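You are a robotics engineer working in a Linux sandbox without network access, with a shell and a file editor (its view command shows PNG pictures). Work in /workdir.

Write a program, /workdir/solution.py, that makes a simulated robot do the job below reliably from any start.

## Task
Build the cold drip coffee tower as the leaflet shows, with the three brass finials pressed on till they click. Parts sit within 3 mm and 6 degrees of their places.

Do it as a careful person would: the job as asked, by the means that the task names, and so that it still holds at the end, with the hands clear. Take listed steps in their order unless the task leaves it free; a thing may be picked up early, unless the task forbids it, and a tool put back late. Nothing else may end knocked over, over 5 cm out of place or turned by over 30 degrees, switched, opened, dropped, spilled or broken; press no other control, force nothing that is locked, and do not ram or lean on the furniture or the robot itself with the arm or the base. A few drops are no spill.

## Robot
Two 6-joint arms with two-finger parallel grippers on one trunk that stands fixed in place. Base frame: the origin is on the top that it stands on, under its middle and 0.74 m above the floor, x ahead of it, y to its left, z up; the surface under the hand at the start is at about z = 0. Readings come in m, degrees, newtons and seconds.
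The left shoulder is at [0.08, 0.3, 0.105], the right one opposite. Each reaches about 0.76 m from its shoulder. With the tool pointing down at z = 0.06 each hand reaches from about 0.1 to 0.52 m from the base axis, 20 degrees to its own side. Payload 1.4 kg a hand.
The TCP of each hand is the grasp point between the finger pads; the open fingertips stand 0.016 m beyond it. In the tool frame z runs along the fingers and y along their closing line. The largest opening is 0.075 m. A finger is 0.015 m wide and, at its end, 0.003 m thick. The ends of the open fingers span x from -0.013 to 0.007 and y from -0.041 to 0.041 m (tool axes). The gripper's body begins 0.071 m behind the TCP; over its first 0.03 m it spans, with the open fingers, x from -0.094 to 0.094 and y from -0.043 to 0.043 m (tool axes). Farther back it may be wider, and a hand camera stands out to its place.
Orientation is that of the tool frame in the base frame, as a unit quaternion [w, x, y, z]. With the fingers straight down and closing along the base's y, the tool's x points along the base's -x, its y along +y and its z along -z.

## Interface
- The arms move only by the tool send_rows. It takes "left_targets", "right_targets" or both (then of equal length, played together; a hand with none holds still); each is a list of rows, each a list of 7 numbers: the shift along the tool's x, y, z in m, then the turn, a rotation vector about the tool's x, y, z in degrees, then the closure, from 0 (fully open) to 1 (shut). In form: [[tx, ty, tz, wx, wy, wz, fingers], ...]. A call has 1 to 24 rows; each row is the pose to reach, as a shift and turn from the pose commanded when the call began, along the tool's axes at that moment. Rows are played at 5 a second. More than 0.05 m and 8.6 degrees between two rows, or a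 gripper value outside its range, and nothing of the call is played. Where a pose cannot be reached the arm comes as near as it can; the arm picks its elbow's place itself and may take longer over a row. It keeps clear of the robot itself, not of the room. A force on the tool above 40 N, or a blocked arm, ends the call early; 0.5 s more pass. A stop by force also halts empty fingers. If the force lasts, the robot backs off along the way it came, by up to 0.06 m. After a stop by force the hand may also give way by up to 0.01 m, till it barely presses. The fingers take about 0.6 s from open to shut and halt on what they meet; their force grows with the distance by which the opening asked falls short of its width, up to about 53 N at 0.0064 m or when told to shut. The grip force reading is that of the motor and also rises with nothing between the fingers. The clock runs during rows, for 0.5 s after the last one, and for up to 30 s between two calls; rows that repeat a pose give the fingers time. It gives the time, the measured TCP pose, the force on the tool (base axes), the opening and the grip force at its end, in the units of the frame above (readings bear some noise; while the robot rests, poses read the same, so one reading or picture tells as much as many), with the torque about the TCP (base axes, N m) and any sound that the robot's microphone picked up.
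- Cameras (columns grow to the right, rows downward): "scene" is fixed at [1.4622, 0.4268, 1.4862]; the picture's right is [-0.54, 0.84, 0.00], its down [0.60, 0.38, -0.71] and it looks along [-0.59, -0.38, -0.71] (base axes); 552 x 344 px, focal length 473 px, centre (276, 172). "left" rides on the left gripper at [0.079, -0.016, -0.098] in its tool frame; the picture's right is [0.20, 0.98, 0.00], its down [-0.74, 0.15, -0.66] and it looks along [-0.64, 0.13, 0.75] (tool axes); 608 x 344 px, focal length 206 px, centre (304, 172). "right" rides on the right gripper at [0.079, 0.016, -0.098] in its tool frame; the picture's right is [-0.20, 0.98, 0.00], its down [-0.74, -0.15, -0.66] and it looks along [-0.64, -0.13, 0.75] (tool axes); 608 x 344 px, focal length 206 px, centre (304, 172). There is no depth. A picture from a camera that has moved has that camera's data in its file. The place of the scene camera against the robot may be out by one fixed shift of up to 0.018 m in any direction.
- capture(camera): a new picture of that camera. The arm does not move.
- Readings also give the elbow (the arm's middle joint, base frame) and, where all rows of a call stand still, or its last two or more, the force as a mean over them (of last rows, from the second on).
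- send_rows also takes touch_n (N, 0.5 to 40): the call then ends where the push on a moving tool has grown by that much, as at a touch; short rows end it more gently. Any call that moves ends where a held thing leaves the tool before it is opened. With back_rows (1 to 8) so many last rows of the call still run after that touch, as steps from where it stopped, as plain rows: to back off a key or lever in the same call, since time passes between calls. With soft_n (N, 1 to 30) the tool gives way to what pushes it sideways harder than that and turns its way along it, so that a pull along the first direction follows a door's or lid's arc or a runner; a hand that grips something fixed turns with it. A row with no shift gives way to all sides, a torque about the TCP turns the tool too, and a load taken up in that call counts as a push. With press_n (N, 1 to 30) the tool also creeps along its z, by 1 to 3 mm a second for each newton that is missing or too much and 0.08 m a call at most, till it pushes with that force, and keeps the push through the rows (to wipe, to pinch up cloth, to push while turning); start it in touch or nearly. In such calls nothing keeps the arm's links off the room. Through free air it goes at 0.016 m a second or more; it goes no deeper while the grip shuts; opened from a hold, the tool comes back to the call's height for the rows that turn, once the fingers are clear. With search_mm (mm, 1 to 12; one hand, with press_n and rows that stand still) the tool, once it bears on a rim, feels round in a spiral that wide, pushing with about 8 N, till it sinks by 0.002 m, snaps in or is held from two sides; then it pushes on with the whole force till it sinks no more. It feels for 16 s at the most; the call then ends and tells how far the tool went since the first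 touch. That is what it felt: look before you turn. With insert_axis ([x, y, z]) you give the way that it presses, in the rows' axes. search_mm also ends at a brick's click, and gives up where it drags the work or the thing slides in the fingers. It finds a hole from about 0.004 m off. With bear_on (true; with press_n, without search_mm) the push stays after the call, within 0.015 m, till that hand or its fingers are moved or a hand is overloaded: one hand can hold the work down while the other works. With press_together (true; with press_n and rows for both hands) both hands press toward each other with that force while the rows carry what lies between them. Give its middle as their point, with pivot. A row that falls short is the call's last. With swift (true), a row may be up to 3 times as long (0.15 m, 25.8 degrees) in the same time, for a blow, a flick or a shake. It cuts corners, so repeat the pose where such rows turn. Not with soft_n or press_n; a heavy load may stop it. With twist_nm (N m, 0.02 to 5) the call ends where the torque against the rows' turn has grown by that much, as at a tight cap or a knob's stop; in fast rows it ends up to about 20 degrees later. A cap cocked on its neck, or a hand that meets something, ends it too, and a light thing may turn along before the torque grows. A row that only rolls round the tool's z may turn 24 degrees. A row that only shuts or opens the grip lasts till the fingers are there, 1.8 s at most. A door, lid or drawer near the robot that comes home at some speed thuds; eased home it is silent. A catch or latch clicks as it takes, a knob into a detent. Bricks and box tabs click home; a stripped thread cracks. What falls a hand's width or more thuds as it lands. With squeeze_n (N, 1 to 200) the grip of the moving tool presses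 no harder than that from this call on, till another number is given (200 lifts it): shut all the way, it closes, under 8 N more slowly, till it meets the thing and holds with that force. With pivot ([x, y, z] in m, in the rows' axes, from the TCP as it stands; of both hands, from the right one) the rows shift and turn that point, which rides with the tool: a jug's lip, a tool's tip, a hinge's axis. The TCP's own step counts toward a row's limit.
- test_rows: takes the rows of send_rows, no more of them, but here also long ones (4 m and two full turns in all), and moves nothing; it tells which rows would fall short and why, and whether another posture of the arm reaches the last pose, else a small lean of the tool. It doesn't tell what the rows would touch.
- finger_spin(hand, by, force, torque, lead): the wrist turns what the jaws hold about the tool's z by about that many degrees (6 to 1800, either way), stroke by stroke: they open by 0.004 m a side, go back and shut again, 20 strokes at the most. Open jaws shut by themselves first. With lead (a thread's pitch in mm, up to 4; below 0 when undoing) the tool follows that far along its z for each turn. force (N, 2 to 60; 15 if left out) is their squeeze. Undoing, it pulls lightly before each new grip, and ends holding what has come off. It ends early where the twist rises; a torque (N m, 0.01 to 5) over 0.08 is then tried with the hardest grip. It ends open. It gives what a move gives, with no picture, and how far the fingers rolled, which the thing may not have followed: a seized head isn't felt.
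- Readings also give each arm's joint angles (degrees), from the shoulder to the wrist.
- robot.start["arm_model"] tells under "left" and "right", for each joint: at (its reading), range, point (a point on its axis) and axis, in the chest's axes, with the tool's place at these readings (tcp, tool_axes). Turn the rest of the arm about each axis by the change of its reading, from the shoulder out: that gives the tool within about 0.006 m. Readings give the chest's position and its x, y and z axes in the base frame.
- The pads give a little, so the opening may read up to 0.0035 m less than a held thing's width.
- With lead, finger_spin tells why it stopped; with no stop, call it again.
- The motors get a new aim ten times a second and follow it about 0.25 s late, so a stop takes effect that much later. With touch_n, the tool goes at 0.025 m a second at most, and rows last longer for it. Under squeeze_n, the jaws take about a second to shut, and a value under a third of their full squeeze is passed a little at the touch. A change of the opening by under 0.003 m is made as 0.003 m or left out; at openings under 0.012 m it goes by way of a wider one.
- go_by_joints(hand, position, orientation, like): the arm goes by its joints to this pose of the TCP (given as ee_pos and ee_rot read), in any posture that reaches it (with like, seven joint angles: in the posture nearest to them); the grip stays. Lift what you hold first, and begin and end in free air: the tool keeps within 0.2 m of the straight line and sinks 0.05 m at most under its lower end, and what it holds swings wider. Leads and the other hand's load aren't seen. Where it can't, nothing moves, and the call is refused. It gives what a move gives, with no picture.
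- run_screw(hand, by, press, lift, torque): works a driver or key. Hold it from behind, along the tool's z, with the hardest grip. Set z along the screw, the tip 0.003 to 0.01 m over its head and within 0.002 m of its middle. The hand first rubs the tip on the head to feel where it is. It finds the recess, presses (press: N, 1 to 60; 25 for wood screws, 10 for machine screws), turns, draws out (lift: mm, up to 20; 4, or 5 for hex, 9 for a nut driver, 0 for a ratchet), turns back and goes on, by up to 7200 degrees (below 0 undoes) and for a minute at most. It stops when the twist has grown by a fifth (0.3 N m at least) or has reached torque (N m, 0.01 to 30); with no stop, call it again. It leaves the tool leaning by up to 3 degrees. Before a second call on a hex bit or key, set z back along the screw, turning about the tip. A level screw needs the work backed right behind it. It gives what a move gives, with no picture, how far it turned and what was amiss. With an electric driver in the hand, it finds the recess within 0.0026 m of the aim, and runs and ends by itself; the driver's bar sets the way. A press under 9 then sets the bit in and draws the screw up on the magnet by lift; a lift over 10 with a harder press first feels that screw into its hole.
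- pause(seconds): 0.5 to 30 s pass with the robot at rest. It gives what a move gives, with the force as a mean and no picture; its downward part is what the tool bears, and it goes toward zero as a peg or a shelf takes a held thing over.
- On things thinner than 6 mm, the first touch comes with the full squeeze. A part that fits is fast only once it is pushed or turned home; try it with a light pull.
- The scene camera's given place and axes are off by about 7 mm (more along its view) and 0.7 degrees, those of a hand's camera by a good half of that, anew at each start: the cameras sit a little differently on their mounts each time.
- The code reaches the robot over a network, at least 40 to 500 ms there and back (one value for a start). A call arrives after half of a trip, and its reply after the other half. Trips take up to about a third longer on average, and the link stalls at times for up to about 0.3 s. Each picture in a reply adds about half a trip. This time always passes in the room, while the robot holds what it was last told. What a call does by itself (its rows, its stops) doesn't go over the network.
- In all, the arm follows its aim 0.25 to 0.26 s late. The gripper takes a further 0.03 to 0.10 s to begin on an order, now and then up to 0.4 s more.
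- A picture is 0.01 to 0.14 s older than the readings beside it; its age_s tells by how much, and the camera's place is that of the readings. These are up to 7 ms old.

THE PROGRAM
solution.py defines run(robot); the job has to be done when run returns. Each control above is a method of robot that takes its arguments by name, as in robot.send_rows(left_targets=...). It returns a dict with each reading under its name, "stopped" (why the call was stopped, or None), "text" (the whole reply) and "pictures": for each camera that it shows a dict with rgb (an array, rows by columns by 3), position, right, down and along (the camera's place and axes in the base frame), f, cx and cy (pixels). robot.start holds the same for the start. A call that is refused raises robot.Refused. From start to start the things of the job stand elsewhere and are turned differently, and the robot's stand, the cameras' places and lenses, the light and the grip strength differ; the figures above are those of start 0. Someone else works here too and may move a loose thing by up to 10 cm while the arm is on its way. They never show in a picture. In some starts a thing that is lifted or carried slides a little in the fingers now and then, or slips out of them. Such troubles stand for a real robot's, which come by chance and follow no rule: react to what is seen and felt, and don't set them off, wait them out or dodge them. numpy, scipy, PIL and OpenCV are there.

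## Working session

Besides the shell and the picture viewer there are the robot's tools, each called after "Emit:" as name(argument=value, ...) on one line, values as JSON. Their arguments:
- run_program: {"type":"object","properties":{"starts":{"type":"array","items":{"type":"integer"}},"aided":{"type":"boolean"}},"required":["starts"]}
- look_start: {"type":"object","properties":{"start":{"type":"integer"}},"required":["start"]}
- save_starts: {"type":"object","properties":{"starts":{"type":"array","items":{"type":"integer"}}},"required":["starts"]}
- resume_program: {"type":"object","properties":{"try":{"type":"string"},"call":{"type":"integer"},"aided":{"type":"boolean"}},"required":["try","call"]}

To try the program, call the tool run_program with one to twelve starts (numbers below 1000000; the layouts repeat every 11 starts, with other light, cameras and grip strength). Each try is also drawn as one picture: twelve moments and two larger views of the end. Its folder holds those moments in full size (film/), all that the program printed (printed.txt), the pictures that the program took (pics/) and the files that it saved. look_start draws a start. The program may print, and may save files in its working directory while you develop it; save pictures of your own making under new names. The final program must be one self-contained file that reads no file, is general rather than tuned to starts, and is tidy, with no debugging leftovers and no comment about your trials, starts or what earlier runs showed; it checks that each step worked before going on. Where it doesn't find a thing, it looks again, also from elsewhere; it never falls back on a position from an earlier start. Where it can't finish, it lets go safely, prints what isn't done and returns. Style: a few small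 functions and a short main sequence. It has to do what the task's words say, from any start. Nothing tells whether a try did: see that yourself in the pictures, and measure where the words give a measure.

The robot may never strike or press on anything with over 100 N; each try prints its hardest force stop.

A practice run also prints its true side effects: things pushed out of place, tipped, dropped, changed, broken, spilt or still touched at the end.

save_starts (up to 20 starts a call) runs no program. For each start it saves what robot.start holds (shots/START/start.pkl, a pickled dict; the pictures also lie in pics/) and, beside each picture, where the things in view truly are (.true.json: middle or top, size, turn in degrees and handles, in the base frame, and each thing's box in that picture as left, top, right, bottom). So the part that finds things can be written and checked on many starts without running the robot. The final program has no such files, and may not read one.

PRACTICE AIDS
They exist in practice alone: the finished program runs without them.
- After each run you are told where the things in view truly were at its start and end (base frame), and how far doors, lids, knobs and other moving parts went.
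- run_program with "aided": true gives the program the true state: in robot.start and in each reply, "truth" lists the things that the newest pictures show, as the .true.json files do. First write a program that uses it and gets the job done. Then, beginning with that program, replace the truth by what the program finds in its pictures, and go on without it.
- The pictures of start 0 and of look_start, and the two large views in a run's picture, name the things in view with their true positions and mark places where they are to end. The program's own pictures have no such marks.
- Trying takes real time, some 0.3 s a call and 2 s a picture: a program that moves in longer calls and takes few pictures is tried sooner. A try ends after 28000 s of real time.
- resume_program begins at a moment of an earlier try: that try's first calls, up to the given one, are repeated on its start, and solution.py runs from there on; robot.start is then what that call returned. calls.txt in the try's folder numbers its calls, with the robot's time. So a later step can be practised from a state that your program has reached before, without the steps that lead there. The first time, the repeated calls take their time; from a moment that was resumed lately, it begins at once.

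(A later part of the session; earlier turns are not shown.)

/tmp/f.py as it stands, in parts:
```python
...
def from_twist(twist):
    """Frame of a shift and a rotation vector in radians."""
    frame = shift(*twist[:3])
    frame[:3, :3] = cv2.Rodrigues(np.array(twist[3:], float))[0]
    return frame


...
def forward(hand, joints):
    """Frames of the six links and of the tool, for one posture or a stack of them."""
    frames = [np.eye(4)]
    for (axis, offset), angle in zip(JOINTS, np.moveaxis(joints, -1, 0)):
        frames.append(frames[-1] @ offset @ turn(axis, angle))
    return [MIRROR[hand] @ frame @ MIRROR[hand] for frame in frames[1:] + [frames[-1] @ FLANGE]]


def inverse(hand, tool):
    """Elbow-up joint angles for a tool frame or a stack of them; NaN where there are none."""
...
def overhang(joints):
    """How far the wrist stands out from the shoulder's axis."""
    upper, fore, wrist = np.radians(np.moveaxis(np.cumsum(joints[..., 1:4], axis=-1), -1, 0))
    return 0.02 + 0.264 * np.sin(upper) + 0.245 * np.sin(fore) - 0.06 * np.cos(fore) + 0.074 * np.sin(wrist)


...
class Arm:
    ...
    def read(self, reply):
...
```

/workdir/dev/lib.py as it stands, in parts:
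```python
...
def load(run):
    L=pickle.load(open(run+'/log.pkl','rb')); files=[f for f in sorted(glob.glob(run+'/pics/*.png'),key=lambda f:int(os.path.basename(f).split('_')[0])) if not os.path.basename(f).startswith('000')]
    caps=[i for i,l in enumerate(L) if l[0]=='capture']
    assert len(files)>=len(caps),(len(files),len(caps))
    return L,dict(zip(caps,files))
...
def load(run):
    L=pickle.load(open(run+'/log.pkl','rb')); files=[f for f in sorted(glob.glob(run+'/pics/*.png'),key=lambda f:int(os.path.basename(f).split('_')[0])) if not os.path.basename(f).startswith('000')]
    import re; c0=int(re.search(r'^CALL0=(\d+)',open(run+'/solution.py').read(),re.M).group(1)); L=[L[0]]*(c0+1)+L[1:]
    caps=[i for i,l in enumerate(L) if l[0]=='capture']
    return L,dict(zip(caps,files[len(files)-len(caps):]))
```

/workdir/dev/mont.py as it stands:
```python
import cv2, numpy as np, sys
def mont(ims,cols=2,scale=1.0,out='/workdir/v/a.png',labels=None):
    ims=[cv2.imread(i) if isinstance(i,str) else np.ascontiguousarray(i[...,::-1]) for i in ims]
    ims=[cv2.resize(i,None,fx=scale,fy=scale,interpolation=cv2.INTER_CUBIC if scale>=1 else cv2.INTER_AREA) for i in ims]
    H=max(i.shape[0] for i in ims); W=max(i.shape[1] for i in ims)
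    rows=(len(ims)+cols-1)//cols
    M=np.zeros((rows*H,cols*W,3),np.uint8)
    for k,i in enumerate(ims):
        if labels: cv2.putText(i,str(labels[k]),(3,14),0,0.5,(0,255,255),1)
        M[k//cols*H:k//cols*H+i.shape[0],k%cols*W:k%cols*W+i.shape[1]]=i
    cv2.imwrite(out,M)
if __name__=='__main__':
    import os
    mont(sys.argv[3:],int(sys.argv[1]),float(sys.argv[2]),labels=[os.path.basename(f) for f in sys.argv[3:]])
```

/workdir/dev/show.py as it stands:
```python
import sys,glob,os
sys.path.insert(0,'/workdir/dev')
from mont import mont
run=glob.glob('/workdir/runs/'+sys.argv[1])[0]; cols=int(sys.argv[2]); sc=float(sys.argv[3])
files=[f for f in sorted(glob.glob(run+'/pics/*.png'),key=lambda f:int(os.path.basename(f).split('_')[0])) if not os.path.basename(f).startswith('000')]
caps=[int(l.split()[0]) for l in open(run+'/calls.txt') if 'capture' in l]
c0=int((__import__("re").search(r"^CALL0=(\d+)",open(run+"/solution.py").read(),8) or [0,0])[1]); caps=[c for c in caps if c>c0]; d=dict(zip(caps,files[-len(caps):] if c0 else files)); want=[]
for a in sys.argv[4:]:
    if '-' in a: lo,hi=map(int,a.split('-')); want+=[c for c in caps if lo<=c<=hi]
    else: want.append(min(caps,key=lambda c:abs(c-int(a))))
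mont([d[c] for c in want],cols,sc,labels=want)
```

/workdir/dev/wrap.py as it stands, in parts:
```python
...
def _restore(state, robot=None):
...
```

```bash
cd /workdir; cat src/p4_vision.py; sed -n 60,154p src/p1_frames.py; cat dev/rep.py
```

```text
# ---------------------------------------------------------------- seeing

# Mean and spread of log(red / green), log(blue / green) and log(brightness), each against the table's.
COLOURS = {
    'faint': ((0, 0, 0), (0.04, 0.04, 0.35)),
    'walnut': ((0.38, -0.32, -0.3), (0.07, 0.09, 0.45)),
    'oak': ((0.33, -0.47, -0.25), (0.06, 0.09, 0.45)),
    'ebony': ((0.23, -0.21, -1.25), (0.1, 0.13, 0.4)),
    'brass': ((0.38, -1.05, -0.6), (0.13, 0.33, 0.65)),
    'red': ((0.9, -0.15, -0.5), (0.25, 0.15, 0.5)),
    'white': ((0.12, -0.15, 0.25), (0.05, 0.06, 0.3)),
    'paper': ((0.135, -0.155, 0.45), (0.025, 0.025, 0.13)),
    'steel': ((0.10, -0.08, 0.0), (0.05, 0.06, 0.6)),
    'black': ((0.09, -0.06, -1.0), (0.07, 0.07, 0.55)),
    'rubber': ((0.04, 0.02, -1.4), (0.08, 0.08, 0.45)),
    'hand': ((0.11, -0.09, -1.1), (0.08, 0.08, 0.5)),
    'glass': ((-0.05, -0.07, -0.1), (0.06, 0.07, 0.35)),
}
MATERIALS = list(COLOURS)
SHADES, SHADE_SPREADS = np.array(list(COLOURS.values())).transpose(1, 0, 2)
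GLASS, FAINT, BRASS, STEEL = map(MATERIALS.index, ('glass', 'faint', 'brass', 'steel'))


def sample(image, pixels):
    """Interpolated values of an image at any array of (column, row) places."""
    flat = pixels.reshape(-1, 2).astype(np.float32)
    grid = np.pad(flat, ((0, -len(flat) % 512 + 512), (0, 0))).reshape(-1, 512, 2)
    values = cv2.remap(image, grid, None, cv2.INTER_LINEAR, borderMode=cv2.BORDER_REPLICATE)
    return values.reshape(-1, 3)[:len(flat)].reshape(pixels.shape[:-1] + (3,))


def likeness(colour, material):
    return 1 / (1 + (np.square((colour - SHADES[material]) / SHADE_SPREADS[material]) @ np.full(3, 1 / 6)) ** 2)


def tint(colour):
    """Grows with each layer of glass in front of a colour; about 0 for the bare table."""
    return 0.21 - np.hypot(colour[..., 0] + 0.12, colour[..., 1] + 0.17)


def support(inner, outer, material):
    """From 0 to 1, how well two colours pass for a material's edge and whatever lies beyond it."""
    step = np.square(inner - outer) @ np.array([0.06, 0.06, 0.15]) ** -2
    step = np.where(material == GLASS, np.square(np.maximum(tint(inner) - tint(outer), 0) / 0.02), step)
    facet = (material == BRASS) * np.clip((-0.55 - outer[..., 1]) / 0.2, 0, 1)  # brass on both sides
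    return step / (1 + step) * np.where(material == GLASS, 1, likeness(inner, material)) * (1 - facet)


class View:
    """A picture from a hand's camera. It holds while the arms stand, or are recalled, as they were then."""

    def __init__(self, scene, arm, picture):
        self.scene, self.arm, self.belief, self.picture = scene, arm, scene.belief, picture
        self.rgb = cv2.GaussianBlur(picture['rgb'].astype(np.float32), (0, 0), 0.7)
        self.reply, self.size = scene.reply, np.array(self.rgb.shape[1::-1])
        if arm.table_colour is None:
            arm.table_colour = self.table_colour()
        logs = np.log((self.rgb + 8) / (arm.table_colour + 8)).astype(np.float32)
        self.colour = np.dstack([logs[..., 0] - logs[..., 1], logs[..., 2] - logs[..., 1], logs.mean(-1)])

    def recall(self):
        self.scene.stand_as(self.reply)
        return self

    def table_colour(self):
        pixels, depth = self.project(np.mgrid[0.1:0.5:0.01, -0.6:0.4:0.01, 0:1].reshape(3, -1).T)
        rgb = sample(self.rgb, pixels[self.within(pixels, depth)])
        return np.median(rgb[(rgb[:, 2] > 1.08 * rgb[:, 0]) & (rgb[:, 2] > 70)], axis=0)

    @property
    def lens(self):
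        zoom, *off = self.belief.mean[self.arm.lens]
        return self.picture['f'] * (1 + zoom), np.array([self.picture['cx'], self.picture['cy']]) - 0.5 + off

    def project(self, points):
        focal, centre = self.lens
        local = carry(inv(self.arm.camera.pose), points)
        return centre + focal * local[..., :2] / np.maximum(local[..., 2:], 1e-3), local[..., 2]

    def within(self, pixels, depth, border=4):
        inside = abs(pixels - (self.size - 1) / 2) < (self.size - 1) / 2 - border
        return (depth > 0.02) & inside[..., 0] & inside[..., 1]

    def hits(self, pixels, solids):
        """For each piece that some pixel's ray meets: its owner, the piece and the distances."""
        (focal, centre), camera = self.lens, self.arm.camera.pose
        rays = unit(np.c_[(pixels - centre) / focal, np.ones(len(pixels))])
        for owner, shape, pose in solids:
            seen_from = inv(pose) @ camera
            eye, local = seen_from[:3, 3], rays @ seen_from[:3, :3].T
            if (local @ (shape.middle - eye)).max() ** 2 > norm(shape.middle - eye) ** 2 - shape.radius ** 2:
                for piece in shape.pieces:
                    yield owner, piece, piece.entry(eye, local)

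    def contour(self, thing, spacing=3.5):
        """Points on the thing's visible outline: place, pixel, outward normal, material, room inside."""
        pose, camera, focal = thing.pose, self.arm.camera.pose, self.lens[0]
        eye, found = (inv(pose) @ camera)[:3, 3], []
        for number, part in enumerate(thing.shape.pieces + thing.shape.rims):
            start, end, inside = part.outline(eye)
            lengths = focal * norm(unit(start - eye) - unit(end - eye), axis=1)
            places = np.arange(spacing / 2, lengths.sum(), spacing)
            edge = np.searchsorted(lengths.cumsum(), places)
            points = end[edge] + (start - end)[edge] * ((lengths.cumsum()[edge] - places) / lengths[edge])[:, None]
            normals = np.cross(start - eye, end - eye)[edge]
            normals *= np.sign((normals * (eye - inside[edge])).sum(1, keepdims=True))
            found.append(np.c_[points, normals, np.tile([MATERIALS.index(part.material), part.thickness, number],
                                                        (len(edge), 1))])
        found = np.concatenate(found)
        points = carry(pose, found[:, :3])
        pixels, depth = self.project(points)
        normals = unit((found[:, 3:6] @ pose[:3, :3].T @ camera[:3, :3])[:, :2])
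        material, room = found[:, 6].astype(int), found[:, 7] * focal / np.maximum(depth, 0.02) / 2
        keep = self.within(pixels, depth) & (material != FAINT)
        if keep.any():
            keep[keep] = self.unhidden(thing, found[keep, 8], material[keep], pixels[keep], normals[keep],
                                       norm(points[keep] - camera[:3, 3], axis=1))
        return points[keep], pixels[keep], normals[keep], material[keep], room[keep]

    def unhidden(self, thing, number, material, pixels, normals, distance):
        """Leaves out what is covered, and edges that have their own material beyond them."""
        probes = np.concatenate([pixels + step * normals for step in (0, -3, 3)])
        keep, on_rim = np.ones(len(pixels), bool), number >= len(thing.shape.pieces)
        for owner, piece, depth in self.hits(probes, self.scene.solids()):
            at, inside, beyond = depth.reshape(3, -1)
            own = owner is thing and number == thing.shape.pieces.index(piece)
            blends = (material == MATERIALS.index(piece.material)) & ~on_rim & np.isfinite(beyond)
            covers = (at < distance - 0.0007) | (np.minimum(inside, beyond) < distance - 0.012)
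            keep &= own | ~(blends | covers & (piece.material != 'glass' or (material == GLASS) & (owner is not thing)))
        return keep

    def unknowns(self, thing):
        """Independent ways, one standard deviation each, in which the belief may be wrong about this sight."""
        relative = adjoint(inv(thing.anchor)) @ (thing.jacobian - self.arm.camera.jacobian)
        effect = np.r_[relative * np.r_[1, 1, 1, 0.1, 0.1, 0.1][:, None],
                       np.eye(len(self.belief.mean))[self.arm.lens] * MM]
        variance, axes = np.linalg.eigh(effect @ self.belief.cov @ effect.T)
        keep = variance > 1e-13
        return self.belief.cov @ effect.T @ axes[:, keep] / np.sqrt(variance[keep])

    def motion(self, thing, points, ways):
        """How far each point's pixel moves for each of the ways."""
        camera, focal = self.arm.camera.pose, self.lens[0]
        twists = adjoint(inv(camera)) @ (thing.jacobian - self.arm.camera.jacobian) @ ways
        local = carry(inv(camera), points)
        speed = twists[:3] + np.cross(twists[3:].T, local[:, None]).transpose(0, 2, 1)
        slope, lens = (local[:, :2] / local[:, 2:])[..., None], ways[self.arm.lens]
        return focal * ((speed[:, :2] - slope * speed[:, 2:]) / local[:, 2:, None] + slope * lens[0]) + lens[1:]

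    def backing(self, pixels, normals, material, room, reach):
        inner = sample(self.colour, pixels - np.clip(room, 0.5, reach)[:, None] * normals)
        return support(inner, sample(self.colour, pixels + reach * normals), material)

    def rough_fit(self, thing, ways):
        """Searches the ways by random trials of shrinking spread for the best backed outline."""
        points, pixels, normals, material, room = self.contour(thing)
        pick = RANDOM.permutation(len(points))[:110]
        motion = self.motion(thing, points[pick], ways)
        variance, axes = np.linalg.eigh(np.einsum('nik,nil->kl', motion, motion) / len(pick))
        scale, axes = np.sqrt(variance[variance > 0.4]), axes[:, variance > 0.4]
        if not len(scale):
            return np.zeros(ways.shape[1])
        count = int(np.clip(60 * np.prod(1 + scale / 2), 150, 5000))
        trials = RANDOM.normal(size=(count, len(scale))) * RANDOM.uniform(0.5, 1.7, (count, 1))
        for reach in [np.clip(scale.max() * share, 2, 6) for share in (0.5, 0.35, 0.2)] + [2, 1.5]:
            moved = pixels[pick] + (motion @ axes @ trials.T).transpose(2, 0, 1)
            backing = self.backing(moved, normals[pick], material[pick], room[pick], reach).mean(1)
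            best = trials[np.argsort(np.square(trials).sum(1) / 2 - backing * min(len(points), 150) * 0.7)[:25]]
            jitter = RANDOM.normal(size=(300, len(scale))) * np.minimum(reach * 0.35 / scale, 0.5)
            trials = np.r_[best, np.tile(best, (12, 1)) + jitter]
        return axes @ best[0]

    def edges(self, pixels, normals, material, room, reach):
        """Offset of the likeliest edge along each normal, to a fraction of a pixel, and its backing."""
        steps = np.arange(-reach, reach + 0.01, 0.5)
        line = pixels + steps[:, None, None] * normals
        backing = self.backing(line, normals, material, room, 2)
        contrast = (sample(self.rgb, line - np.clip(room, 0.5, 2)[:, None] * normals)
                    - sample(self.rgb, line + 2 * normals))
        slope = ((sample(self.rgb, line - normals / 2) - sample(self.rgb, line + normals / 2)) * unit(contrast)).sum(-1)
        best = (backing * np.sqrt(np.maximum(slope, 0)) * np.exp(-0.3 * (steps[:, None] / reach) ** 2)).argmax(0)
        each, near = np.arange(len(best)), np.arange(-1.5, 1.51, 0.25)
        line = pixels + (steps[best] + near[:, None])[..., None] * normals
        slope = ((sample(self.rgb, line - normals / 2) - sample(self.rgb, line + normals / 2))
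                 * contrast[best, each]).sum(-1)
        slope = np.maximum(slope - 0.5 * slope.max(0), 0) + 1e-9
        return steps[best] + near @ slope / slope.sum(0), backing[best, each]

    def fit(self, thing, need=0.45):
        """Fits the thing's outline and returns the share of it that was found, or NaN if it is out of sight.

        A far-fetched fit counts for less. The belief takes the result only if the share is as high as needed.
        """
        if len(self.contour(thing)[0]) < 5:
            return np.nan
        belief, prior, ways = self.belief, self.belief.mean.copy(), self.unknowns(thing)
        state, share = np.r_[self.rough_fit(thing, ways), 0], 0.0
        for reach, width in ((3, 1.2), (2, 0.7), (1.5, 0.5)):
            belief.mean = prior + ways @ state[:-1]
            points, pixels, normals, material, room = self.contour(thing)
            if len(points) < 4:
                share = 0.0
                break
            offset, backing = self.edges(pixels, normals, material, room, reach)
            rows = np.c_[np.einsum('ni,nik->nk', normals, self.motion(thing, points, ways)), np.full(len(points), 0.25)]
            wanted = offset + rows[:, :-1] @ state[:-1]
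            for _ in range(4):
                miss = wanted - rows @ state
                weight = backing ** 2 / (1 + (miss / width) ** 2) / (0.35 ** 2 * (1 + len(points) / 30))
                certainty = np.eye(len(state)) + rows.T @ (rows * weight[:, None])
                state = np.linalg.solve(certainty, rows.T @ (weight * wanted))
            found = (abs(wanted - rows @ state) < 0.8) & (backing > 0.35)
            share = np.average(found, weights=1 - 0.7 * (material == STEEL)) * min(len(found) / 10, 1)
            share /= max(state[:-1] @ state[:-1] / 22, 1)
        belief.mean = prior
        if share >= need:
            belief.mean = prior + ways @ state[:-1]
            belief.cov -= ways @ (np.eye(len(state)) - inv(certainty))[:-1, :-1] @ ways.T
        return share


def adjoint(frame):
    """Takes a small twist about a frame to the same twist about the origin."""
    matrix = np.kron(np.eye(2), frame[:3, :3])
    matrix[:3, 3:] = np.cross(frame[:3, 3], frame[:3, :3].T).T
    return matrix


def carry(frame, points):
    return points @ np.swapaxes(frame[..., :3, :3], -1, -2) + frame[..., None, :3, 3]


def unit(vectors):
    return vectors / (norm(vectors, axis=-1, keepdims=True) + 1e-12)


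def lean(frame):
    """Angle between a frame's z axis and the vertical."""
    return np.degrees(np.arccos(np.clip(frame[2, 2], -1, 1)))


def apart(frame, goal):
    """One length for how far a frame is shifted and turned from another."""
    off = inv(goal) @ frame
    return max(norm(off[:3, 3] * [1, 1, 0.7]), 0.04 * norm(to_twist(off)[3:]))


def spread(across, up, tilt, spin):
    """Standard deviations of a twist, from millimetres and degrees."""
    return np.r_[across * MM, across * MM, up * MM, np.radians([tilt, tilt, spin])]


def pointing(heading, tilt):
    """Tool tilted from straight down toward a heading, jaws level and the camera on the low side."""
    return turn('z', heading) @ turn('y', 180 - tilt)


# ---------------------------------------------------------------- kinematics

JOINTS = [('z', shift(0.06, -0.3, 0.105)), ('y', shift(x=0.02)), ('y', shift(z=0.264)),
          ('y', shift(-0.06, 0, 0.245)), ('x', shift(z=0.074)), ('y', shift())]
SHOULDER = JOINTS[0][1][:2, 3]
FLANGE = turn('x', -90) @ shift(0.044, 0, 0.1664)
LIMITS = np.array([[-148, -88, 2, -88, 12, -118], [173, 118, 175, 88, 168, 118]])
STIFFNESS = np.radians([80, 80, 80, 10, 10, 10])  # N m per degree
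MIRROR = {'right': np.eye(4), 'left': np.diag([1.0, -1, 1, 1])}


def forward(hand, joints):
    """Frames of the six links and of the tool, for one posture or a stack of them."""
    frames = [np.eye(4)]
    for (axis, offset), angle in zip(JOINTS, np.moveaxis(joints, -1, 0)):
        frames.append(frames[-1] @ offset @ turn(axis, angle))
    return [MIRROR[hand] @ frame @ MIRROR[hand] for frame in frames[1:] + [frames[-1] @ FLANGE]]


def inverse(hand, tool):
    """Elbow-up joint angles for a tool frame or a stack of them; NaN where there are none."""
    wrist = inv(JOINTS[0][1]) @ MIRROR[hand] @ tool @ MIRROR[hand] @ inv(FLANGE)
    heading = np.degrees(np.arctan2(wrist[..., 1, 3], wrist[..., 0, 3]))
    wrist = turn('z', -heading) @ wrist
    pitch = (np.arctan2(wrist[..., 0, 1], wrist[..., 2, 1]) + np.pi / 2) % (2 * np.pi) - np.pi / 2
    out = wrist[..., 0, 3] - 0.02 - 0.074 * np.sin(pitch)
    up = wrist[..., 2, 3] - 0.074 * np.cos(pitch)
    upper, fore = 0.264, np.hypot(0.06, 0.245)
    cosine = (out ** 2 + up ** 2 - upper ** 2 - fore ** 2) / (2 * upper * fore)
    bend = np.arccos(np.where(abs(cosine) < 0.98, cosine, np.nan))
    shoulder = np.arctan2(out, up) - np.arctan2(fore * np.sin(bend), upper + fore * np.cos(bend))
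    elbow = bend + np.arctan2(0.06, 0.245)
    return np.degrees(np.stack([np.radians(heading), shoulder, elbow, pitch - shoulder - elbow,
                                np.arccos(np.clip(wrist[..., 1, 1], -1, 1)),
                                np.arctan2(wrist[..., 1, 0], -wrist[..., 1, 2])], -1))


def overhang(joints):
    """How far the wrist stands out from the shoulder's axis."""
    upper, fore, wrist = np.radians(np.moveaxis(np.cumsum(joints[..., 1:4], axis=-1), -1, 0))
    return 0.02 + 0.264 * np.sin(upper) + 0.245 * np.sin(fore) - 0.06 * np.cos(fore) + 0.074 * np.sin(wrist)


def joint_twists(hand, frames):
    """The twist about the origin that one radian of each joint gives the tool, as columns."""
    axes = np.array([frame[:3, 'xyz'.index(axis)] * (1 if axis == 'y' else MIRROR[hand][1, 1])
                     for (axis, _), frame in zip(JOINTS, frames)])
    return np.c_[np.cross([frame[:3, 3] for frame in frames[:6]], axes), axes].T


def gravity_torques(hand, joints):
    frames = forward(hand, joints)
    twists, at = joint_twists(hand, frames), [frame[:3, 3] for frame in frames]
    masses = [(2, 1.4, (at[1] + at[2]) / 2), (3, 1.0, (at[2] + at[3]) / 2), (4, 0.85, at[4]),
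              (6, 0.8, (frames[6] @ [-0.04, 0, -0.1, 1])[:3])]
    return sum((np.arange(6) < moved_by) * (np.array([0, 0, -1, -y, x, 0]) @ twists) * 9.81 * mass
               for moved_by, mass, (x, y, _) in masses)


"""replays the looks from 'lifted' to the first 'down' with the present code: python3 dev/rep.py runs,.. kinds,.. [patch files]"""
exec(open('/workdir/dev/lib.py').read())
import re
SAID=[]
def say(*a): SAID.append(a)
def case(a):
    run,name,c0,tags,patch=a
    if patch: exec(open(patch).read(),globals())
    L,files=load(run); step=[s for s in STEPS if s.name==name][0]
    sc=_restore(pickle.load(open(f'{run}/snap/{c0:03d}_right.pkl','rb'))); R=sc.arms['right']; part=R.load
    part.put(R.fingers,part.pose,spread(1.5,1.5,1.5,1.5),R.pose@shift(z=PAD))
    holder=[t for t in sc.things if t.built==step.on][0]; seat=Seat(holder,step); at=[c0-1]
    def look(scene,arm):
        while True:
            at[0]+=1; n,kw,r=L[at[0]]
            if n=='capture': assert kw['camera']==arm.hand; return View(scene,arm,picture(L,files,at[0]))
            for e in sc.arms.values(): e.read(r)
    globals()['look']=look
    def advance():
        j0={h:a.joints for h,a in sc.arms.items()}
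        while L[at[0]+1][0]!='capture':
            at[0]+=1
            for e in sc.arms.values(): e.read(L[at[0]][2])
        for h,a in sc.arms.items():
            if abs(a.joints-j0[h]).max()>20: sc.belief.loosen(a.errors,0.1*np.r_[a.FIXED,a.PLAY]); sc.belief.loosen(a.stand,spread(1,0.6,0.06,0.03))
    observe(sc,part); shs=[]; SAID.clear()
    for c,tag in tags:
        advance()
        if tag=='hover':
            part.loosen(spread(2.5,2.5,2,2))
            for t in sc.things:
                if t.built: t.loosen(spread(0.3,0.1,0.1,0.2))
        try: inspect(sc,part,seat,tag)
        except Trouble as t: return 'slid',np.zeros(3),run[5:],c,np.ones(4)
    tr=[truth_pose(t) for i in (c-1,c) for t in tlist(L[i][2])]
    def near(t):
        c=[P for k,P in tr if k==t.kind and norm(P[:3,3]-t.pose[:3,3])<0.025]
        return c[0] if c else None
    P,H=near(part),near(holder); sh=np.fmin.reduce([s[1] for s in SAID if s[0]!='slide?'])
    if P is None or H is None: return part.kind,np.full(3,np.nan),run[5:],c,sh
    if holder.kind in SYMMETRY: H=min(H@spins(holder.kind),key=lambda h:norm(h[:3,:3]-holder.pose[:3,:3]))
    true=(P[:3,3]-(H@seat.offset)[:3,3])*1000
    mid=carry(part.pose,np.array([[0,0,part.shape.middle[2]]]))[0]-[0,0,part.shape.middle[2]] if part.kind!='shelf' else part.pose[:3,3]
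    h=np.degrees(np.arctan2(R.pose[1,2],R.pose[0,2]))
    return part.kind,turn('z',-h)[:3,:3]@((mid-seat.pose[:3,3])*1000-true),run[5:],c,sh
if __name__=='__main__':
  import multiprocessing as mp,warnings; warnings.simplefilter('ignore')
  for patch in sys.argv[3:] or ['']:
    cases=[]
    for run in sorted(r for a in sys.argv[1].split(',') for r in glob.glob('runs/'+a+'*')):
        if not os.path.exists(run+'/log.pkl') or run.endswith('022_start27'): continue
        for blk in open(run+'/say.txt').read().split('STEP ')[1:]:
            name=blk.split('\n')[0]
            if not any(k in name for k in sys.argv[2].split(',')): continue
            blk=blk.split('TROUBLE')[0]
            seq=[(int(c),t) for c,t in re.findall(r'\[(\d+) \d+s \d+r\] (lifted|hover2|hover|near2|near|down) ',blk)]; t=[s[1] for s in seq]+['down']
            if 'hover' in t and t.count('lifted')==1: cases.append((run,name,seq[0][0],seq[1:t.index('down')],patch if patch!='-' else ''))
    out=collections.defaultdict(list); t0=time.time()
    with mp.Pool(2) as p:
        for r in p.imap(case,cases):
            out[r[0]].append(r[1:])
            if np.nanmin(r[4][1:])<0.42 or r[0]=='slid': print('  low',r[0],r[2],r[3],r[4],r[1].round(1))
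    print('==',patch,round(time.time()-t0),'s')
    for k,v in out.items():
        E=np.array([x[0] for x in v]); E=E[np.isfinite(E[:,0])]; h=norm(E[:,:2],axis=1); print(f'{k:16s}',len(E),len(v),'share',np.nanmean([x[3] for x in v],0).round(2),*(['mean',E.mean(0).round(1),'sd',E.std(0).round(1),'level rms %.2f max %.1f'%(np.sqrt((h**2).mean()),h.max())] if len(E) else []))
```

```bash
cd /workdir; python3 dev/show.py 049_start100 2 1.2 908 913 917 922 926 931; cat dev/lib.py | head -60; cat > /tmp/q.py <<'EOF'
exec(open('/workdir/dev/lib.py').read())
L,files=load('runs/049_start100')
np.set_printoptions(suppress=True,linewidth=200,precision=2)
for c in range(902,940):
    n,kw,r=L[c]
    if n=='send_rows':
        h='right' if 'right_targets' in kw else 'left'
        rows=np.array(kw[h+'_targets'])
        print(c,h,len(rows),(rows[-1,:6]*[1000,1000,1000,1,1,1]).round(1),'|',np.array(r['right_joint angles'])[[0,1,3,4,5,6]],(np.array(r['right_ee_pos'])*1000).round(1),r['right_ft_force'],r['stopped'], [l for l in r['text'].split('\n') if 'short' in l or 'reach' in l])
EOF
OMP_NUM_THREADS=1 python3 /tmp/q.py
```

```text
import sys, os, glob, pickle, time
sys.path.insert(0,'/workdir/dev'); os.chdir('/workdir')
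for _f in sorted(glob.glob('/workdir/src/p*.py')): exec(compile(open(_f).read(),_f,'exec'))
np.set_printoptions(precision=4,suppress=True,linewidth=200)
from mont import mont
def overlay(view,things,S=2,crop=None,gamma=0.8,marks=True):
    im=cv2.resize((255*(view.picture['rgb']/255.)**gamma).astype(np.uint8),None,fx=S,fy=S,interpolation=cv2.INTER_CUBIC)
    for t in things:
        if not t.parent: continue
        P,uv,n,m,room=view.contour(t)
        if not len(P): continue
        off,b=view.edges(uv,n,m,room,1.5)
        for p,o,bb in zip(uv,off,b):
            c=(0,255,0) if abs(o)<0.8 and bb>0.35 else (255,0,0)
            cv2.circle(im,tuple((((p+0.5)*S-0.5)*16).astype(int).tolist()),int(16*(0.6 if S<3 else 1)),c,-1,cv2.LINE_AA,4)
    if crop is not None: x0,y0,x1,y1=[int(v*S) for v in crop]; im=im[max(y0,0):y1,max(x0,0):x1]
    return im
KIND={'tower base':'base','tower shelf':'shelf','drip dish':'drip dish','small carafe':'carafe','white funnel':'funnel','pale post':'pale post','dark post':'dark post','coffee cylinder':'coffee cylinder','steel filter':'filter','red spreader':'spreader','water globe':'globe','globe lid':'lid','drip needle':'needle','brass finial':'finial'}
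def truth_pose(t):
    k=KIND.get(t['name'])
    if k is None: return None,None
    c=np.array(t['centre']); T=shift(c[0],c[1],t['foot_top_z'][0])
    if k in('base','shelf'): T=T@turn('z',t['yaw']+90)@shift(x=-0.01675)
    return k,T
def tlist(r):
    T=r['truth']; return T['things'] if isinstance(T,dict) else T
def replay(run):
    """yields (index, merged reply, hand, picture) for captures; calls on_read for moves"""
    L=pickle.load(open(run+'/log.pkl','rb')); return L
exec(open('/workdir/dev/wrap.py').read()); look=_look
class Still:
    def __init__(s,start): s.start=start
def load(run):
    L=pickle.load(open(run+'/log.pkl','rb')); files=[f for f in sorted(glob.glob(run+'/pics/*.png'),key=lambda f:int(os.path.basename(f).split('_')[0])) if not os.path.basename(f).startswith('000')]
    caps=[i for i,l in enumerate(L) if l[0]=='capture']
    assert len(files)>=len(caps),(len(files),len(caps))
    return L,dict(zip(caps,files))
def picture(L,files,i):
    h=L[i][1]['camera']; return dict(L[i][2]['pictures'][h],rgb=cv2.imread(files[i])[...,::-1].copy())
def views(run,scene=None):
    L,files=load(run); sc=scene or Scene(Still(L[0][2]))
    for h,a in sc.arms.items(): View(sc,a,L[0][2]['pictures'][h]).fit(a.fingers)
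    yield sc
    for i,(name,kw,r) in enumerate(L):
        if i and 'right_ee_pos' in r:
            for a in sc.arms.values(): a.read(r)
        if name=='capture': yield View(sc,sc.arms[kw['camera']],picture(L,files,i))
def all_truth(run):
    L=pickle.load(open(run+'/log.pkl','rb')); T={}
    for _,_,r in L:
        if r.get('truth'):
            for t in tlist(r): T.setdefault((t['name'],tuple(t['centre'])),t)
    return list(T.values())
_runs={}
def snap(run,i):
    if run not in _runs: _runs[run]=load(run)
    L,files=_runs[run]; h=L[i][1]['camera']; sc=_restore(pickle.load(open(f'{run}/snap/{i:03d}_{h}.pkl','rb')))
    return View(sc,sc.arms[h],picture(L,files,i))

state_of,restored=_state,_restore
903 right 24 [-360.9  209.9 -388.9  -72.8   11.5   13.8] | [ 50.6 -13.2  37.9  71.5 154.6  18.6] [ 273.3 -267.4  551.3] [-2.3, 2.0, 3.4] None []
904 right 5 [ 14.5   5.9 -33.7 -10.3   3.9  -7.1] | [ 69.7 -11.   27.8  88.2 162.8  20.9] [ 241.6 -254.   540.5] [-2.7, -0.1, 0.8] None []
905 left 24 [  73.4 -514.5 -124.7   93.4  -47.5   59.9] | [ 69.5 -11.2  27.7  88.  162.1  20.4] [ 240.9 -254.9  541.2] [0.2, -0.9, 1.8] None []
906 left 1 [-3.4 -4.4  4.7  0.6 -0.7  0.6] | [ 69.5 -11.2  27.7  88.  162.1  20.4] [ 240.9 -254.9  541.1] [-0.2, 0.6, 1.4] None []
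909 right 3 [18.4  3.8 10.  -1.2  2.6 -1.7] | [ 60.  -20.2  43.1  72.9 151.5  15.2] [ 245.6 -260.1  543. ] [0.5, -3.6, 0.9] None []
910 right 3 [21.1  8.2  5.6  1.   4.7 -5.2] | [ 59.4 -14.3  42.   82.9 147.7  20.7] [ 258.2 -224.4  505.3] [2.0, -0.2, -2.6] None []
911 right 5 [-16.6 -29.7 -13.5   1.5  -4.    3. ] | [ 61.3 -15.9  36.4  87.8 154.4  18.3] [ 241.2 -269.1  520. ] [-0.2, 0.1, -2.0] None []
914 left 24 [  11.1  -34.    -5.8  -12.4  -29.4 -128.2] | [ 60.9 -16.2  36.7  87.  153.7  18.3] [ 241.3 -267.9  521.1] [-1.9, 1.3, 1.5] None []
915 left 5 [ -5.9  -4.1  -7.3   1.9  -1.5 -12.5] | [ 60.9 -16.2  36.7  87.  153.6  18.3] [ 241.3 -267.9  521.1] [-1.4, 0.1, 0.4] None []
918 right 3 [ 2.3  7.2 -3.1 -1.3 -0.3  9. ] | [ 63.  -19.2  42.   83.6 154.6  26.9] [ 239.8 -259.2  519.6] [-1.7, 1.2, 1.6] None []
919 right 1 [-0.9 -1.4 -1.3  0.   0.2 -0.6] | [ 63.4 -18.1  38.2  87.3 155.   27.2] [ 236.  -265.8  520.8] [-1.9, 0.9, 1.7] None []
920 right 1 [ 0.9  4.2  1.7 -0.2 -0.2  0.2] | [ 64.  -19.5  42.8  82.9 155.3  25.8] [ 240.1 -257.2  519.7] [0.0, -0.1, -4.1] None []
923 left 24 [ -6.8 -12.4  33.2  41.   17.5 123.9] | [ 63.4 -19.4  42.8  82.8 154.9  25.7] [ 240.7 -257.5  519.8] [0.6, 0.5, -3.6] None []
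924 left 12 [-33.5  25.6   6.1   9.6 -11.8  57. ] | [ 63.4 -19.4  42.7  82.8 154.9  25.7] [ 240.7 -257.6  519.8] [0.4, 0.0, -4.6] None []
927 right 1 [-1.1 -1.4 -1.1 -0.3  1.1  1.3] | [ 60.5 -18.   39.   84.6 151.6  26.3] [ 240.2 -259.9  522.7] [1.4, -0.8, -5.7] None []
928 right 1 [ 1.1 -0.7 -0.7  0.   0.2 -0.3] | [ 61.7 -16.4  36.2  89.3 152.2  29.4] [ 237.9 -258.1  516.8] [-0.2, 1.1, 3.6] None []
929 right 1 [-4.8 -1.4  0.6 -0.1 -1.2 -0.3] | [ 62.1 -18.6  40.6  83.7 153.5  26. ] [ 240.2 -259.1  522.1] [2.5, -0.9, -3.4] None []
932 left 24 [ -19.4  -65.    -0.6  -36.7    9.3 -127.2] | [ 62.5 -17.8  38.2  85.8 153.6  26.6] [ 238.4 -261.   523. ] [1.4, -0.1, 2.4] None []
933 left 11 [-17.4  -4.   -4.2  -5.3 -11.5 -50.2] | [ 62.6 -17.8  38.2  85.8 153.6  26.6] [ 238.4 -261.   522.9] [0.8, -0.1, 2.1] None []
936 right 8 [21.4  7.6  9.9  1.6  2.7 -2.6] | [ 59.5 -18.9  45.8  84.1 150.9  27. ] [ 247.2 -249.4  502. ] [-0.9, -1.0, 1.7] None []
939 right 10 [28.7 -1.5  2.8  0.7 -0.  -0.5] | [ 63.4 -26.5  61.9  79.  155.3  31.3] [ 244.3 -247.8  473.9] [-0.4, 0.7, 1.0] None []
```

View /workdir/v/a.png

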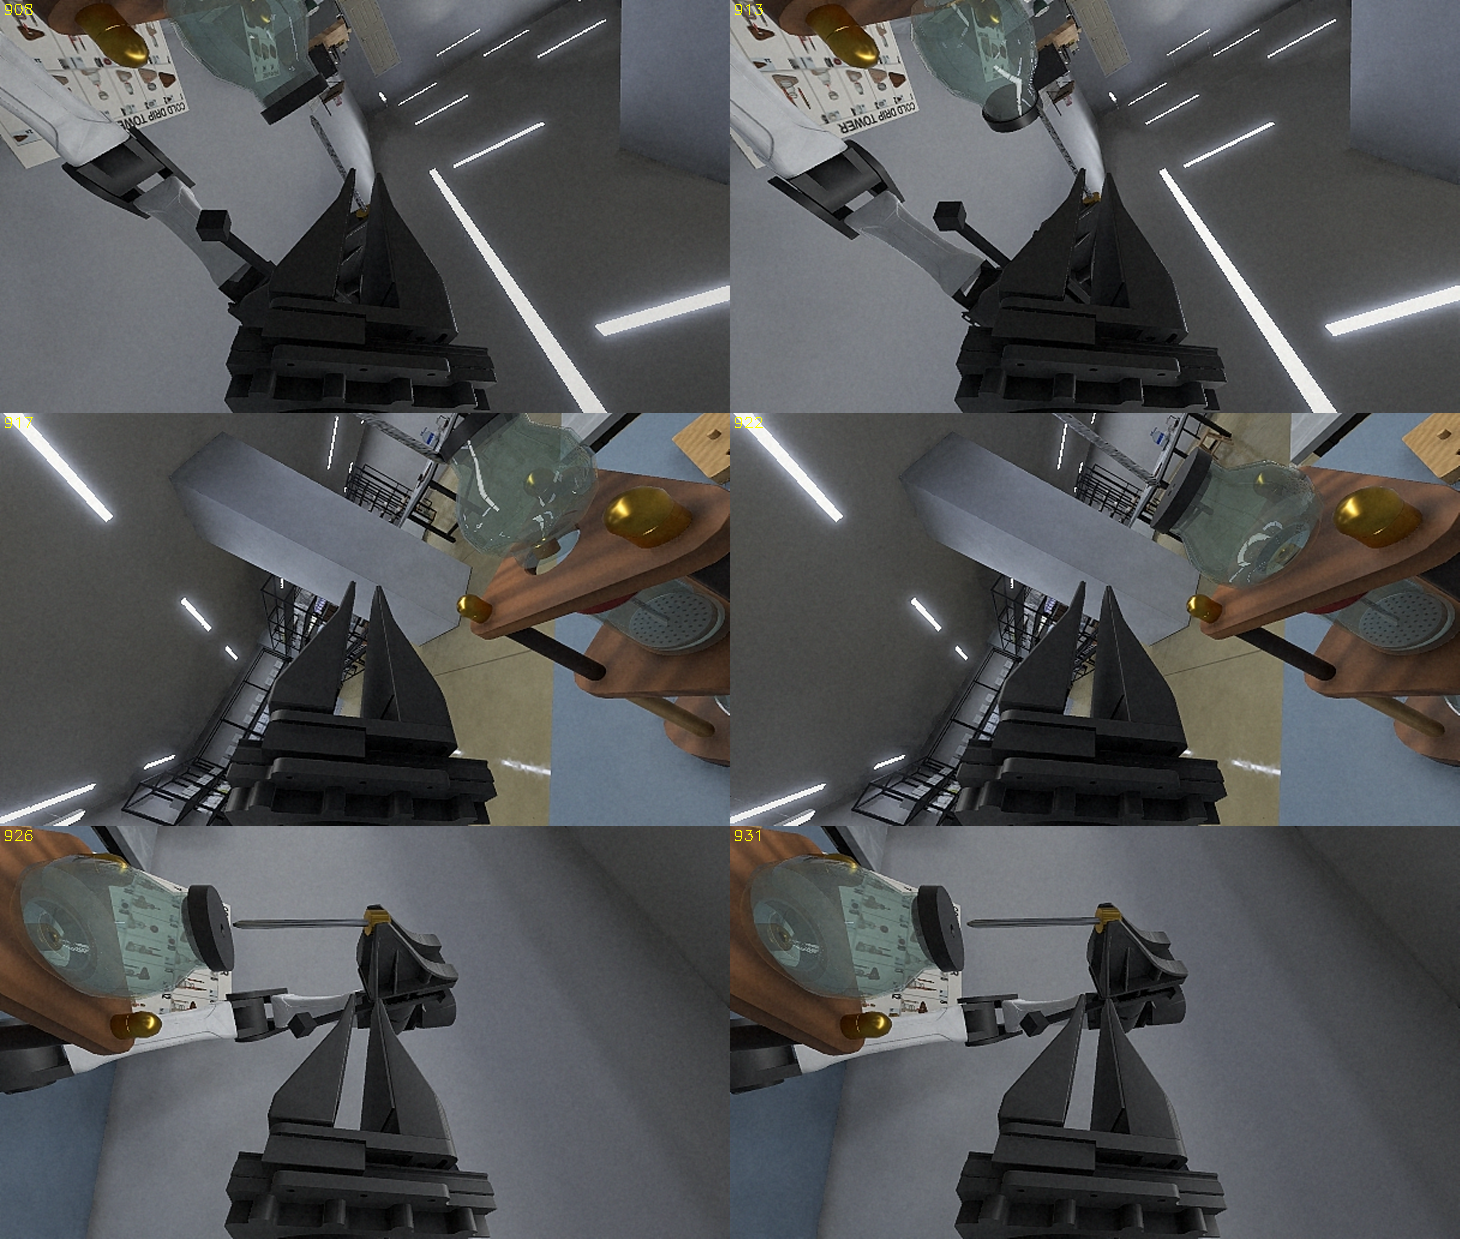

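```bash
cd /workdir; cat dev/wrap.py; ls runs/049_start100/snap | tail -30 | tr '\n' ' '; cat > /tmp/q.py <<'EOF'
exec(open('/workdir/dev/lib.py').read())
run=sys.argv[1]; c0=int(sys.argv[2]); c1=int(sys.argv[3])
L,files=load(run)
np.set_printoptions(suppress=True,linewidth=220,precision=1)
sc=_restore(pickle.load(open(f'{run}/snap/{c0:03d}_right.pkl','rb'))); cmd=sc.arms['right'].command
for c in range(c0,c1):
    n,kw,r=L[c]
    j=np.array(r['right_joint angles'])[[0,1,3,4,5,6]] if 'right_joint angles' in r else None
    if n=='send_rows' and 'right_targets' in kw:
        rows=np.array(kw['right_targets']); T=forward('right',cmd)[6]
        cmd=inverse('right',T@from_twist(np.r_[rows[-1,:3],np.radians(rows[-1,3:6])]))
        print(c,'R',len(rows),'cmd',cmd,'lag',cmd-j,'tcp lag',1000*(forward('right',cmd)[6]-forward('right',j)[6])[:3,3],'model',1000*(forward('right',j)[6][:3,3]-r['right_ee_pos']),'oh',round(1000*overhang(cmd)),r['time_s'])
    elif j is not None: print(c,n[:3],'          lag',cmd-j,'tcp lag',1000*(forward('right',cmd)[6]-forward('right',j)[6])[:3,3],r['time_s'])
EOF
OMP_NUM_THREADS=1 python3 /tmp/q.py runs/049_start100 902 952
```

```text
# ======== development wrapper
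import pickle as _pickle, time as _time, os as _os, traceback as _tb, sys as _sys
np.set_printoptions(precision=4, suppress=True, linewidth=200)
DEV = {'n': 0, 'log': [], 'scene': None, 'truth': None, 't0': _time.time(), 'snap': True, 'time_s': 0, 'fits': []}
class _Proxy:
    def __init__(s, robot):
        s.robot, s.start, s.Refused = robot, robot.start, robot.Refused
        DEV['truth'] = robot.start.get('truth'); DEV['log'].append(('start', {}, robot.start))
    def __getattr__(s, name):
        def call(**kw):
            r = getattr(s.robot, name)(**kw); DEV['n'] += 1
            DEV['time_s'] = r.get('time_s', DEV['time_s'])
            if r.get('truth'): DEV['truth'] = r['truth']
            q = dict(r); q['pictures'] = {c: {k: v for k, v in p.items() if k != 'rgb'} for c, p in (r.get('pictures') or {}).items()}
            DEV['log'].append((name, kw, q))
            if r.get('stopped'): say('STOPPED', r['stopped'])
            for line in r.get('text', '').split('\n'):
                if 'heard' in line or 'short' in line: say('TEXT', line)
            return r
        return call
def say(*a):
    with open('say.txt', 'a') as f: print(f"[{DEV['n']} {DEV['time_s']:.0f}s {_time.time()-DEV['t0']:.0f}r]", *a, file=f)
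def _state(scene):
    own = [t for a in scene.arms.values() for t in (a.camera, a.fingers)]
    objs = [scene.belief] + list(scene.arms.values()) + own + scene.things + [scene.mast.camera, scene.mast]
    ref = lambda v: ('@', objs.index(v)) if isinstance(v, (Thing, Arm, Belief, Mast)) else v
    dump = lambda o: {k: ref(v) for k, v in o.__dict__.items() if k not in ('shape', 'cached', 'robot', 'reply', 'arms', 'things')}
    return [dump(o) for o in objs + [scene]]
def _restore(state, robot=None):
    scene = Scene.__new__(Scene)
    objs = [Belief.__new__(Belief)] + [Arm.__new__(Arm) for _ in range(2)] + [Thing.__new__(Thing) for _ in range(len(state) - 4)]
    mast = 'mast' in state[-1]
    if mast: objs[-1] = Mast.__new__(Mast)
    for o, d in zip(objs + [scene], state):
        o.__dict__.update({k: objs[v[1]] if isinstance(v, tuple) and len(v) == 2 and isinstance(v[0], str) and v[0] == '@' else v for k, v in d.items()})
    if mast: objs = objs[:-2]
    for t in objs[3:]: t.shape = SHAPES.get(t.kind); t.__dict__.setdefault('hints', [])
    scene.__dict__.setdefault('site', None); scene.__dict__.setdefault('failures', 0)
    for a in objs[1:3]: a.cached = (None, None); a.fingers.shape = jaws(round(a.opening, 4)); a.reply = {a.hand + '_joint angles': np.insert(a.joints, 2, 0), a.hand + '_opening': a.opening}
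    scene.reply = {**objs[1].reply, **objs[2].reply}
    scene.robot, scene.arms, scene.things = robot, {a.hand: a for a in objs[1:3]}, objs[7:]
    scene.__dict__.setdefault('worker', scene.arms['right']); scene.belief.cov = scene.belief.cov.astype(float); scene.__dict__.setdefault('clicks', 0); scene.__dict__.setdefault('knocks', 0)
    scene.__dict__.setdefault('ground', [t.pose[:2, 3] for t in scene.things if t.known and t.root is t and t.kind != 'leaflet'])
    return scene
def snapshot(scene, name):
    _os.makedirs('snap', exist_ok=True); _pickle.dump(_state(scene), open(f'snap/{name}.pkl', 'wb'))
_look = look
def look(scene, arm):
    view = _look(scene, arm); DEV['scene'] = scene
    if DEV['snap']: snapshot(scene, f"{DEV['n']:03d}_{arm.hand}")
    return view
def truths():
    T = DEV['truth'] or []; return T['things'] if isinstance(T, dict) else T
def finish():
    _pickle.dump(DEV['log'], open('log.pkl', 'wb')); print('cpu', round(_time.process_time()), 'real', round(_time.time() - DEV['t0']))
937_right.pkl 938_left.pkl 940_right.pkl 941_left.pkl 943_right.pkl 944_left.pkl 946_right.pkl 947_left.pkl 950_right.pkl 951_left.pkl step00_28.pkl step01_83.pkl step02_121.pkl step03_154.pkl step04_195.pkl step05_227.pkl step06_254.pkl step07_283.pkl step08_311.pkl step09_348.pkl step10_374.pkl step11_408.pkl step12_442.pkl step13_469.pkl step14_529.pkl step15_712.pkl step16_764.pkl step17_818.pkl step18_855.pkl step19_884.pkl 903 R 24 cmd [ 49.8 -14.5  39.3  69.3 153.4  17.4] lag [-0.8 -1.3  1.4 -2.2 -1.2 -1.2] tcp lag [-1.6 -3.3  3.7] model [-0.1 -0.4 -0.1] oh 76 1662.6
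904 R 5 cmd [ 70.3 -12.5  30.2  85.3 162.8  19.5] lag [ 0.6 -1.5  2.4 -2.9 -0.  -1.4] tcp lag [-0.8  0.2  2.7] model [-0.1 -0.3  0.1] oh 52 1664.4
905 sen           lag [ 0.8 -1.3  2.5 -2.7  0.7 -0.9] tcp lag [-0.3  0.7  2.3] 1670.3
906 sen           lag [ 0.8 -1.3  2.5 -2.7  0.7 -0.9] tcp lag [-0.3  0.7  2.3] 1671.3
909 R 3 cmd [ 60.4 -18.1  43.   78.2 151.2  17.2] lag [ 0.4  2.1 -0.1  5.3 -0.3  2. ] tcp lag [  4.2  11.7 -18.2] model [-0.1 -0.   0. ] oh 59 1674.5
910 R 3 cmd [ 60.2 -14.   39.9  86.9 150.4  20.3] lag [ 0.8  0.3 -2.1  4.   2.7 -0.4] tcp lag [ -4.9 -13.7  -1. ] model [ 0.2 -0.2 -0.1] oh 78 1676.1
911 R 5 cmd [ 60.7 -17.   38.1  85.  153.6  17.6] lag [-0.6 -1.1  1.7 -2.8 -0.8 -0.7] tcp lag [0.8 1.1 2.8] model [0.2 0.3 0. ] oh 46 1678.0
914 sen           lag [-0.2 -0.8  1.4 -2.  -0.1 -0.7] tcp lag [0.7 0.4 1.8] 1685.6
915 sen           lag [-0.2 -0.8  1.4 -2.  -0.  -0.7] tcp lag [0.7 0.2 1.9] 1687.5
918 R 3 cmd [ 63.4 -19.3  41.7  83.5 155.   26.8] lag [ 0.4 -0.1 -0.3 -0.1  0.4 -0.1] tcp lag [-0.8 -1.4  1.7] model [0.3 0.4 0.1] oh 42 1690.6
919 R 1 cmd [ 64.  -18.2  39.2  85.7 155.5  26.9] lag [ 0.6 -0.1  1.  -1.6  0.5 -0.3] tcp lag [1.9 4.4 1.4] model [ 0.2 -0.2 -0.1] oh 41 1691.7
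920 R 1 cmd [ 64.1 -18.8  41.3  83.6 155.6  26.6] lag [ 0.1  0.7 -1.5  0.7  0.3  0.8] tcp lag [-0.1  0.   2.1] model [-0.1 -0.3 -0. ] oh 44 1692.8
923 sen           lag [ 0.7  0.6 -1.5  0.8  0.7  0.9] tcp lag [-0.8  0.1  2.3] 1700.6
924 sen           lag [ 0.7  0.6 -1.4  0.8  0.7  0.9] tcp lag [-0.6  0.4  2. ] 1703.8
927 R 1 cmd [ 61.5 -17.   37.   86.6 152.3  27.9] lag [ 1.   1.  -2.   2.   0.7  1.6] tcp lag [-1.2  1.   0.2] model [-0.  -0.  -0.2] oh 41 1706.6
928 R 1 cmd [ 62.2 -16.9  36.6  87.5 152.8  28.4] lag [ 0.5 -0.5  0.4 -1.8  0.6 -1. ] tcp lag [ 0.1 -0.7  4.6] model [ 0.1 -0.6  0.2] oh 40 1707.6
929 R 1 cmd [ 61.3 -18.6  39.4  83.4 152.4  25.3] lag [-0.8 -0.  -1.2 -0.3 -1.1 -0.7] tcp lag [-1.2 -2.7  3.9] model [ 0.2  0.  -0.1] oh 39 1708.7
932 sen           lag [-1.2 -0.8  1.2 -2.4 -1.2 -1.3] tcp lag [ 1.  -0.4  2.9] 1716.2
933 sen           lag [-1.3 -0.8  1.2 -2.4 -1.2 -1.3] tcp lag [ 1.  -0.7  2.9] 1719.3
936 R 8 cmd [ 59.2 -19.2  45.7  83.1 150.7  27.2] lag [-0.3 -0.3 -0.1 -1.  -0.2  0.2] tcp lag [-0.1 -0.6  3.6] model [0.1 0.  0. ] oh 59 1723.5
939 R 10 cmd [ 63.3 -26.2  61.4  78.1 155.1  30.6] lag [-0.1  0.3 -0.5 -0.9 -0.2 -0.7] tcp lag [0.9 1.4 3.4] model [ 0.2  0.  -0.3] oh 63 1728.1
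942 R 10 cmd [ 64.1 -31.5  73.2  73.7 155.7  31. ] lag [ 0.5  0.  -0.2 -0.5  0.6  0.1] tcp lag [0.1 0.9 2.4] model [ 0.1 -0.2  0.1] oh 68 1732.9
945 R 12 cmd [ 65.4 -38.4  87.2  67.9 157.   32.1] lag [ 0.2 -0.4  0.5 -1.   0.2 -0.3] tcp lag [0.1 0.1 0.9] model [ 0.4  0.4 -0.1] oh 67 1738.1
948 R 2 cmd [ 65.4 -38.4  87.2  67.9 157.   32.1] lag [ 0.3 -0.2  0.3 -0.4  0.4 -0.1] tcp lag [-0.1 -0.3  0.4] model [-0.  -0.1  0.1] oh 67 1741.5
949 R 6 cmd [ 65.3 -31.1  72.8  75.1 156.9  31.8] lag [-0.2 -0.1  0.  -1.  -0.1 -0.8] tcp lag [0.8 0.3 2.2] model [ 0.2  0.2 -0.1] oh 68 1743.6
```

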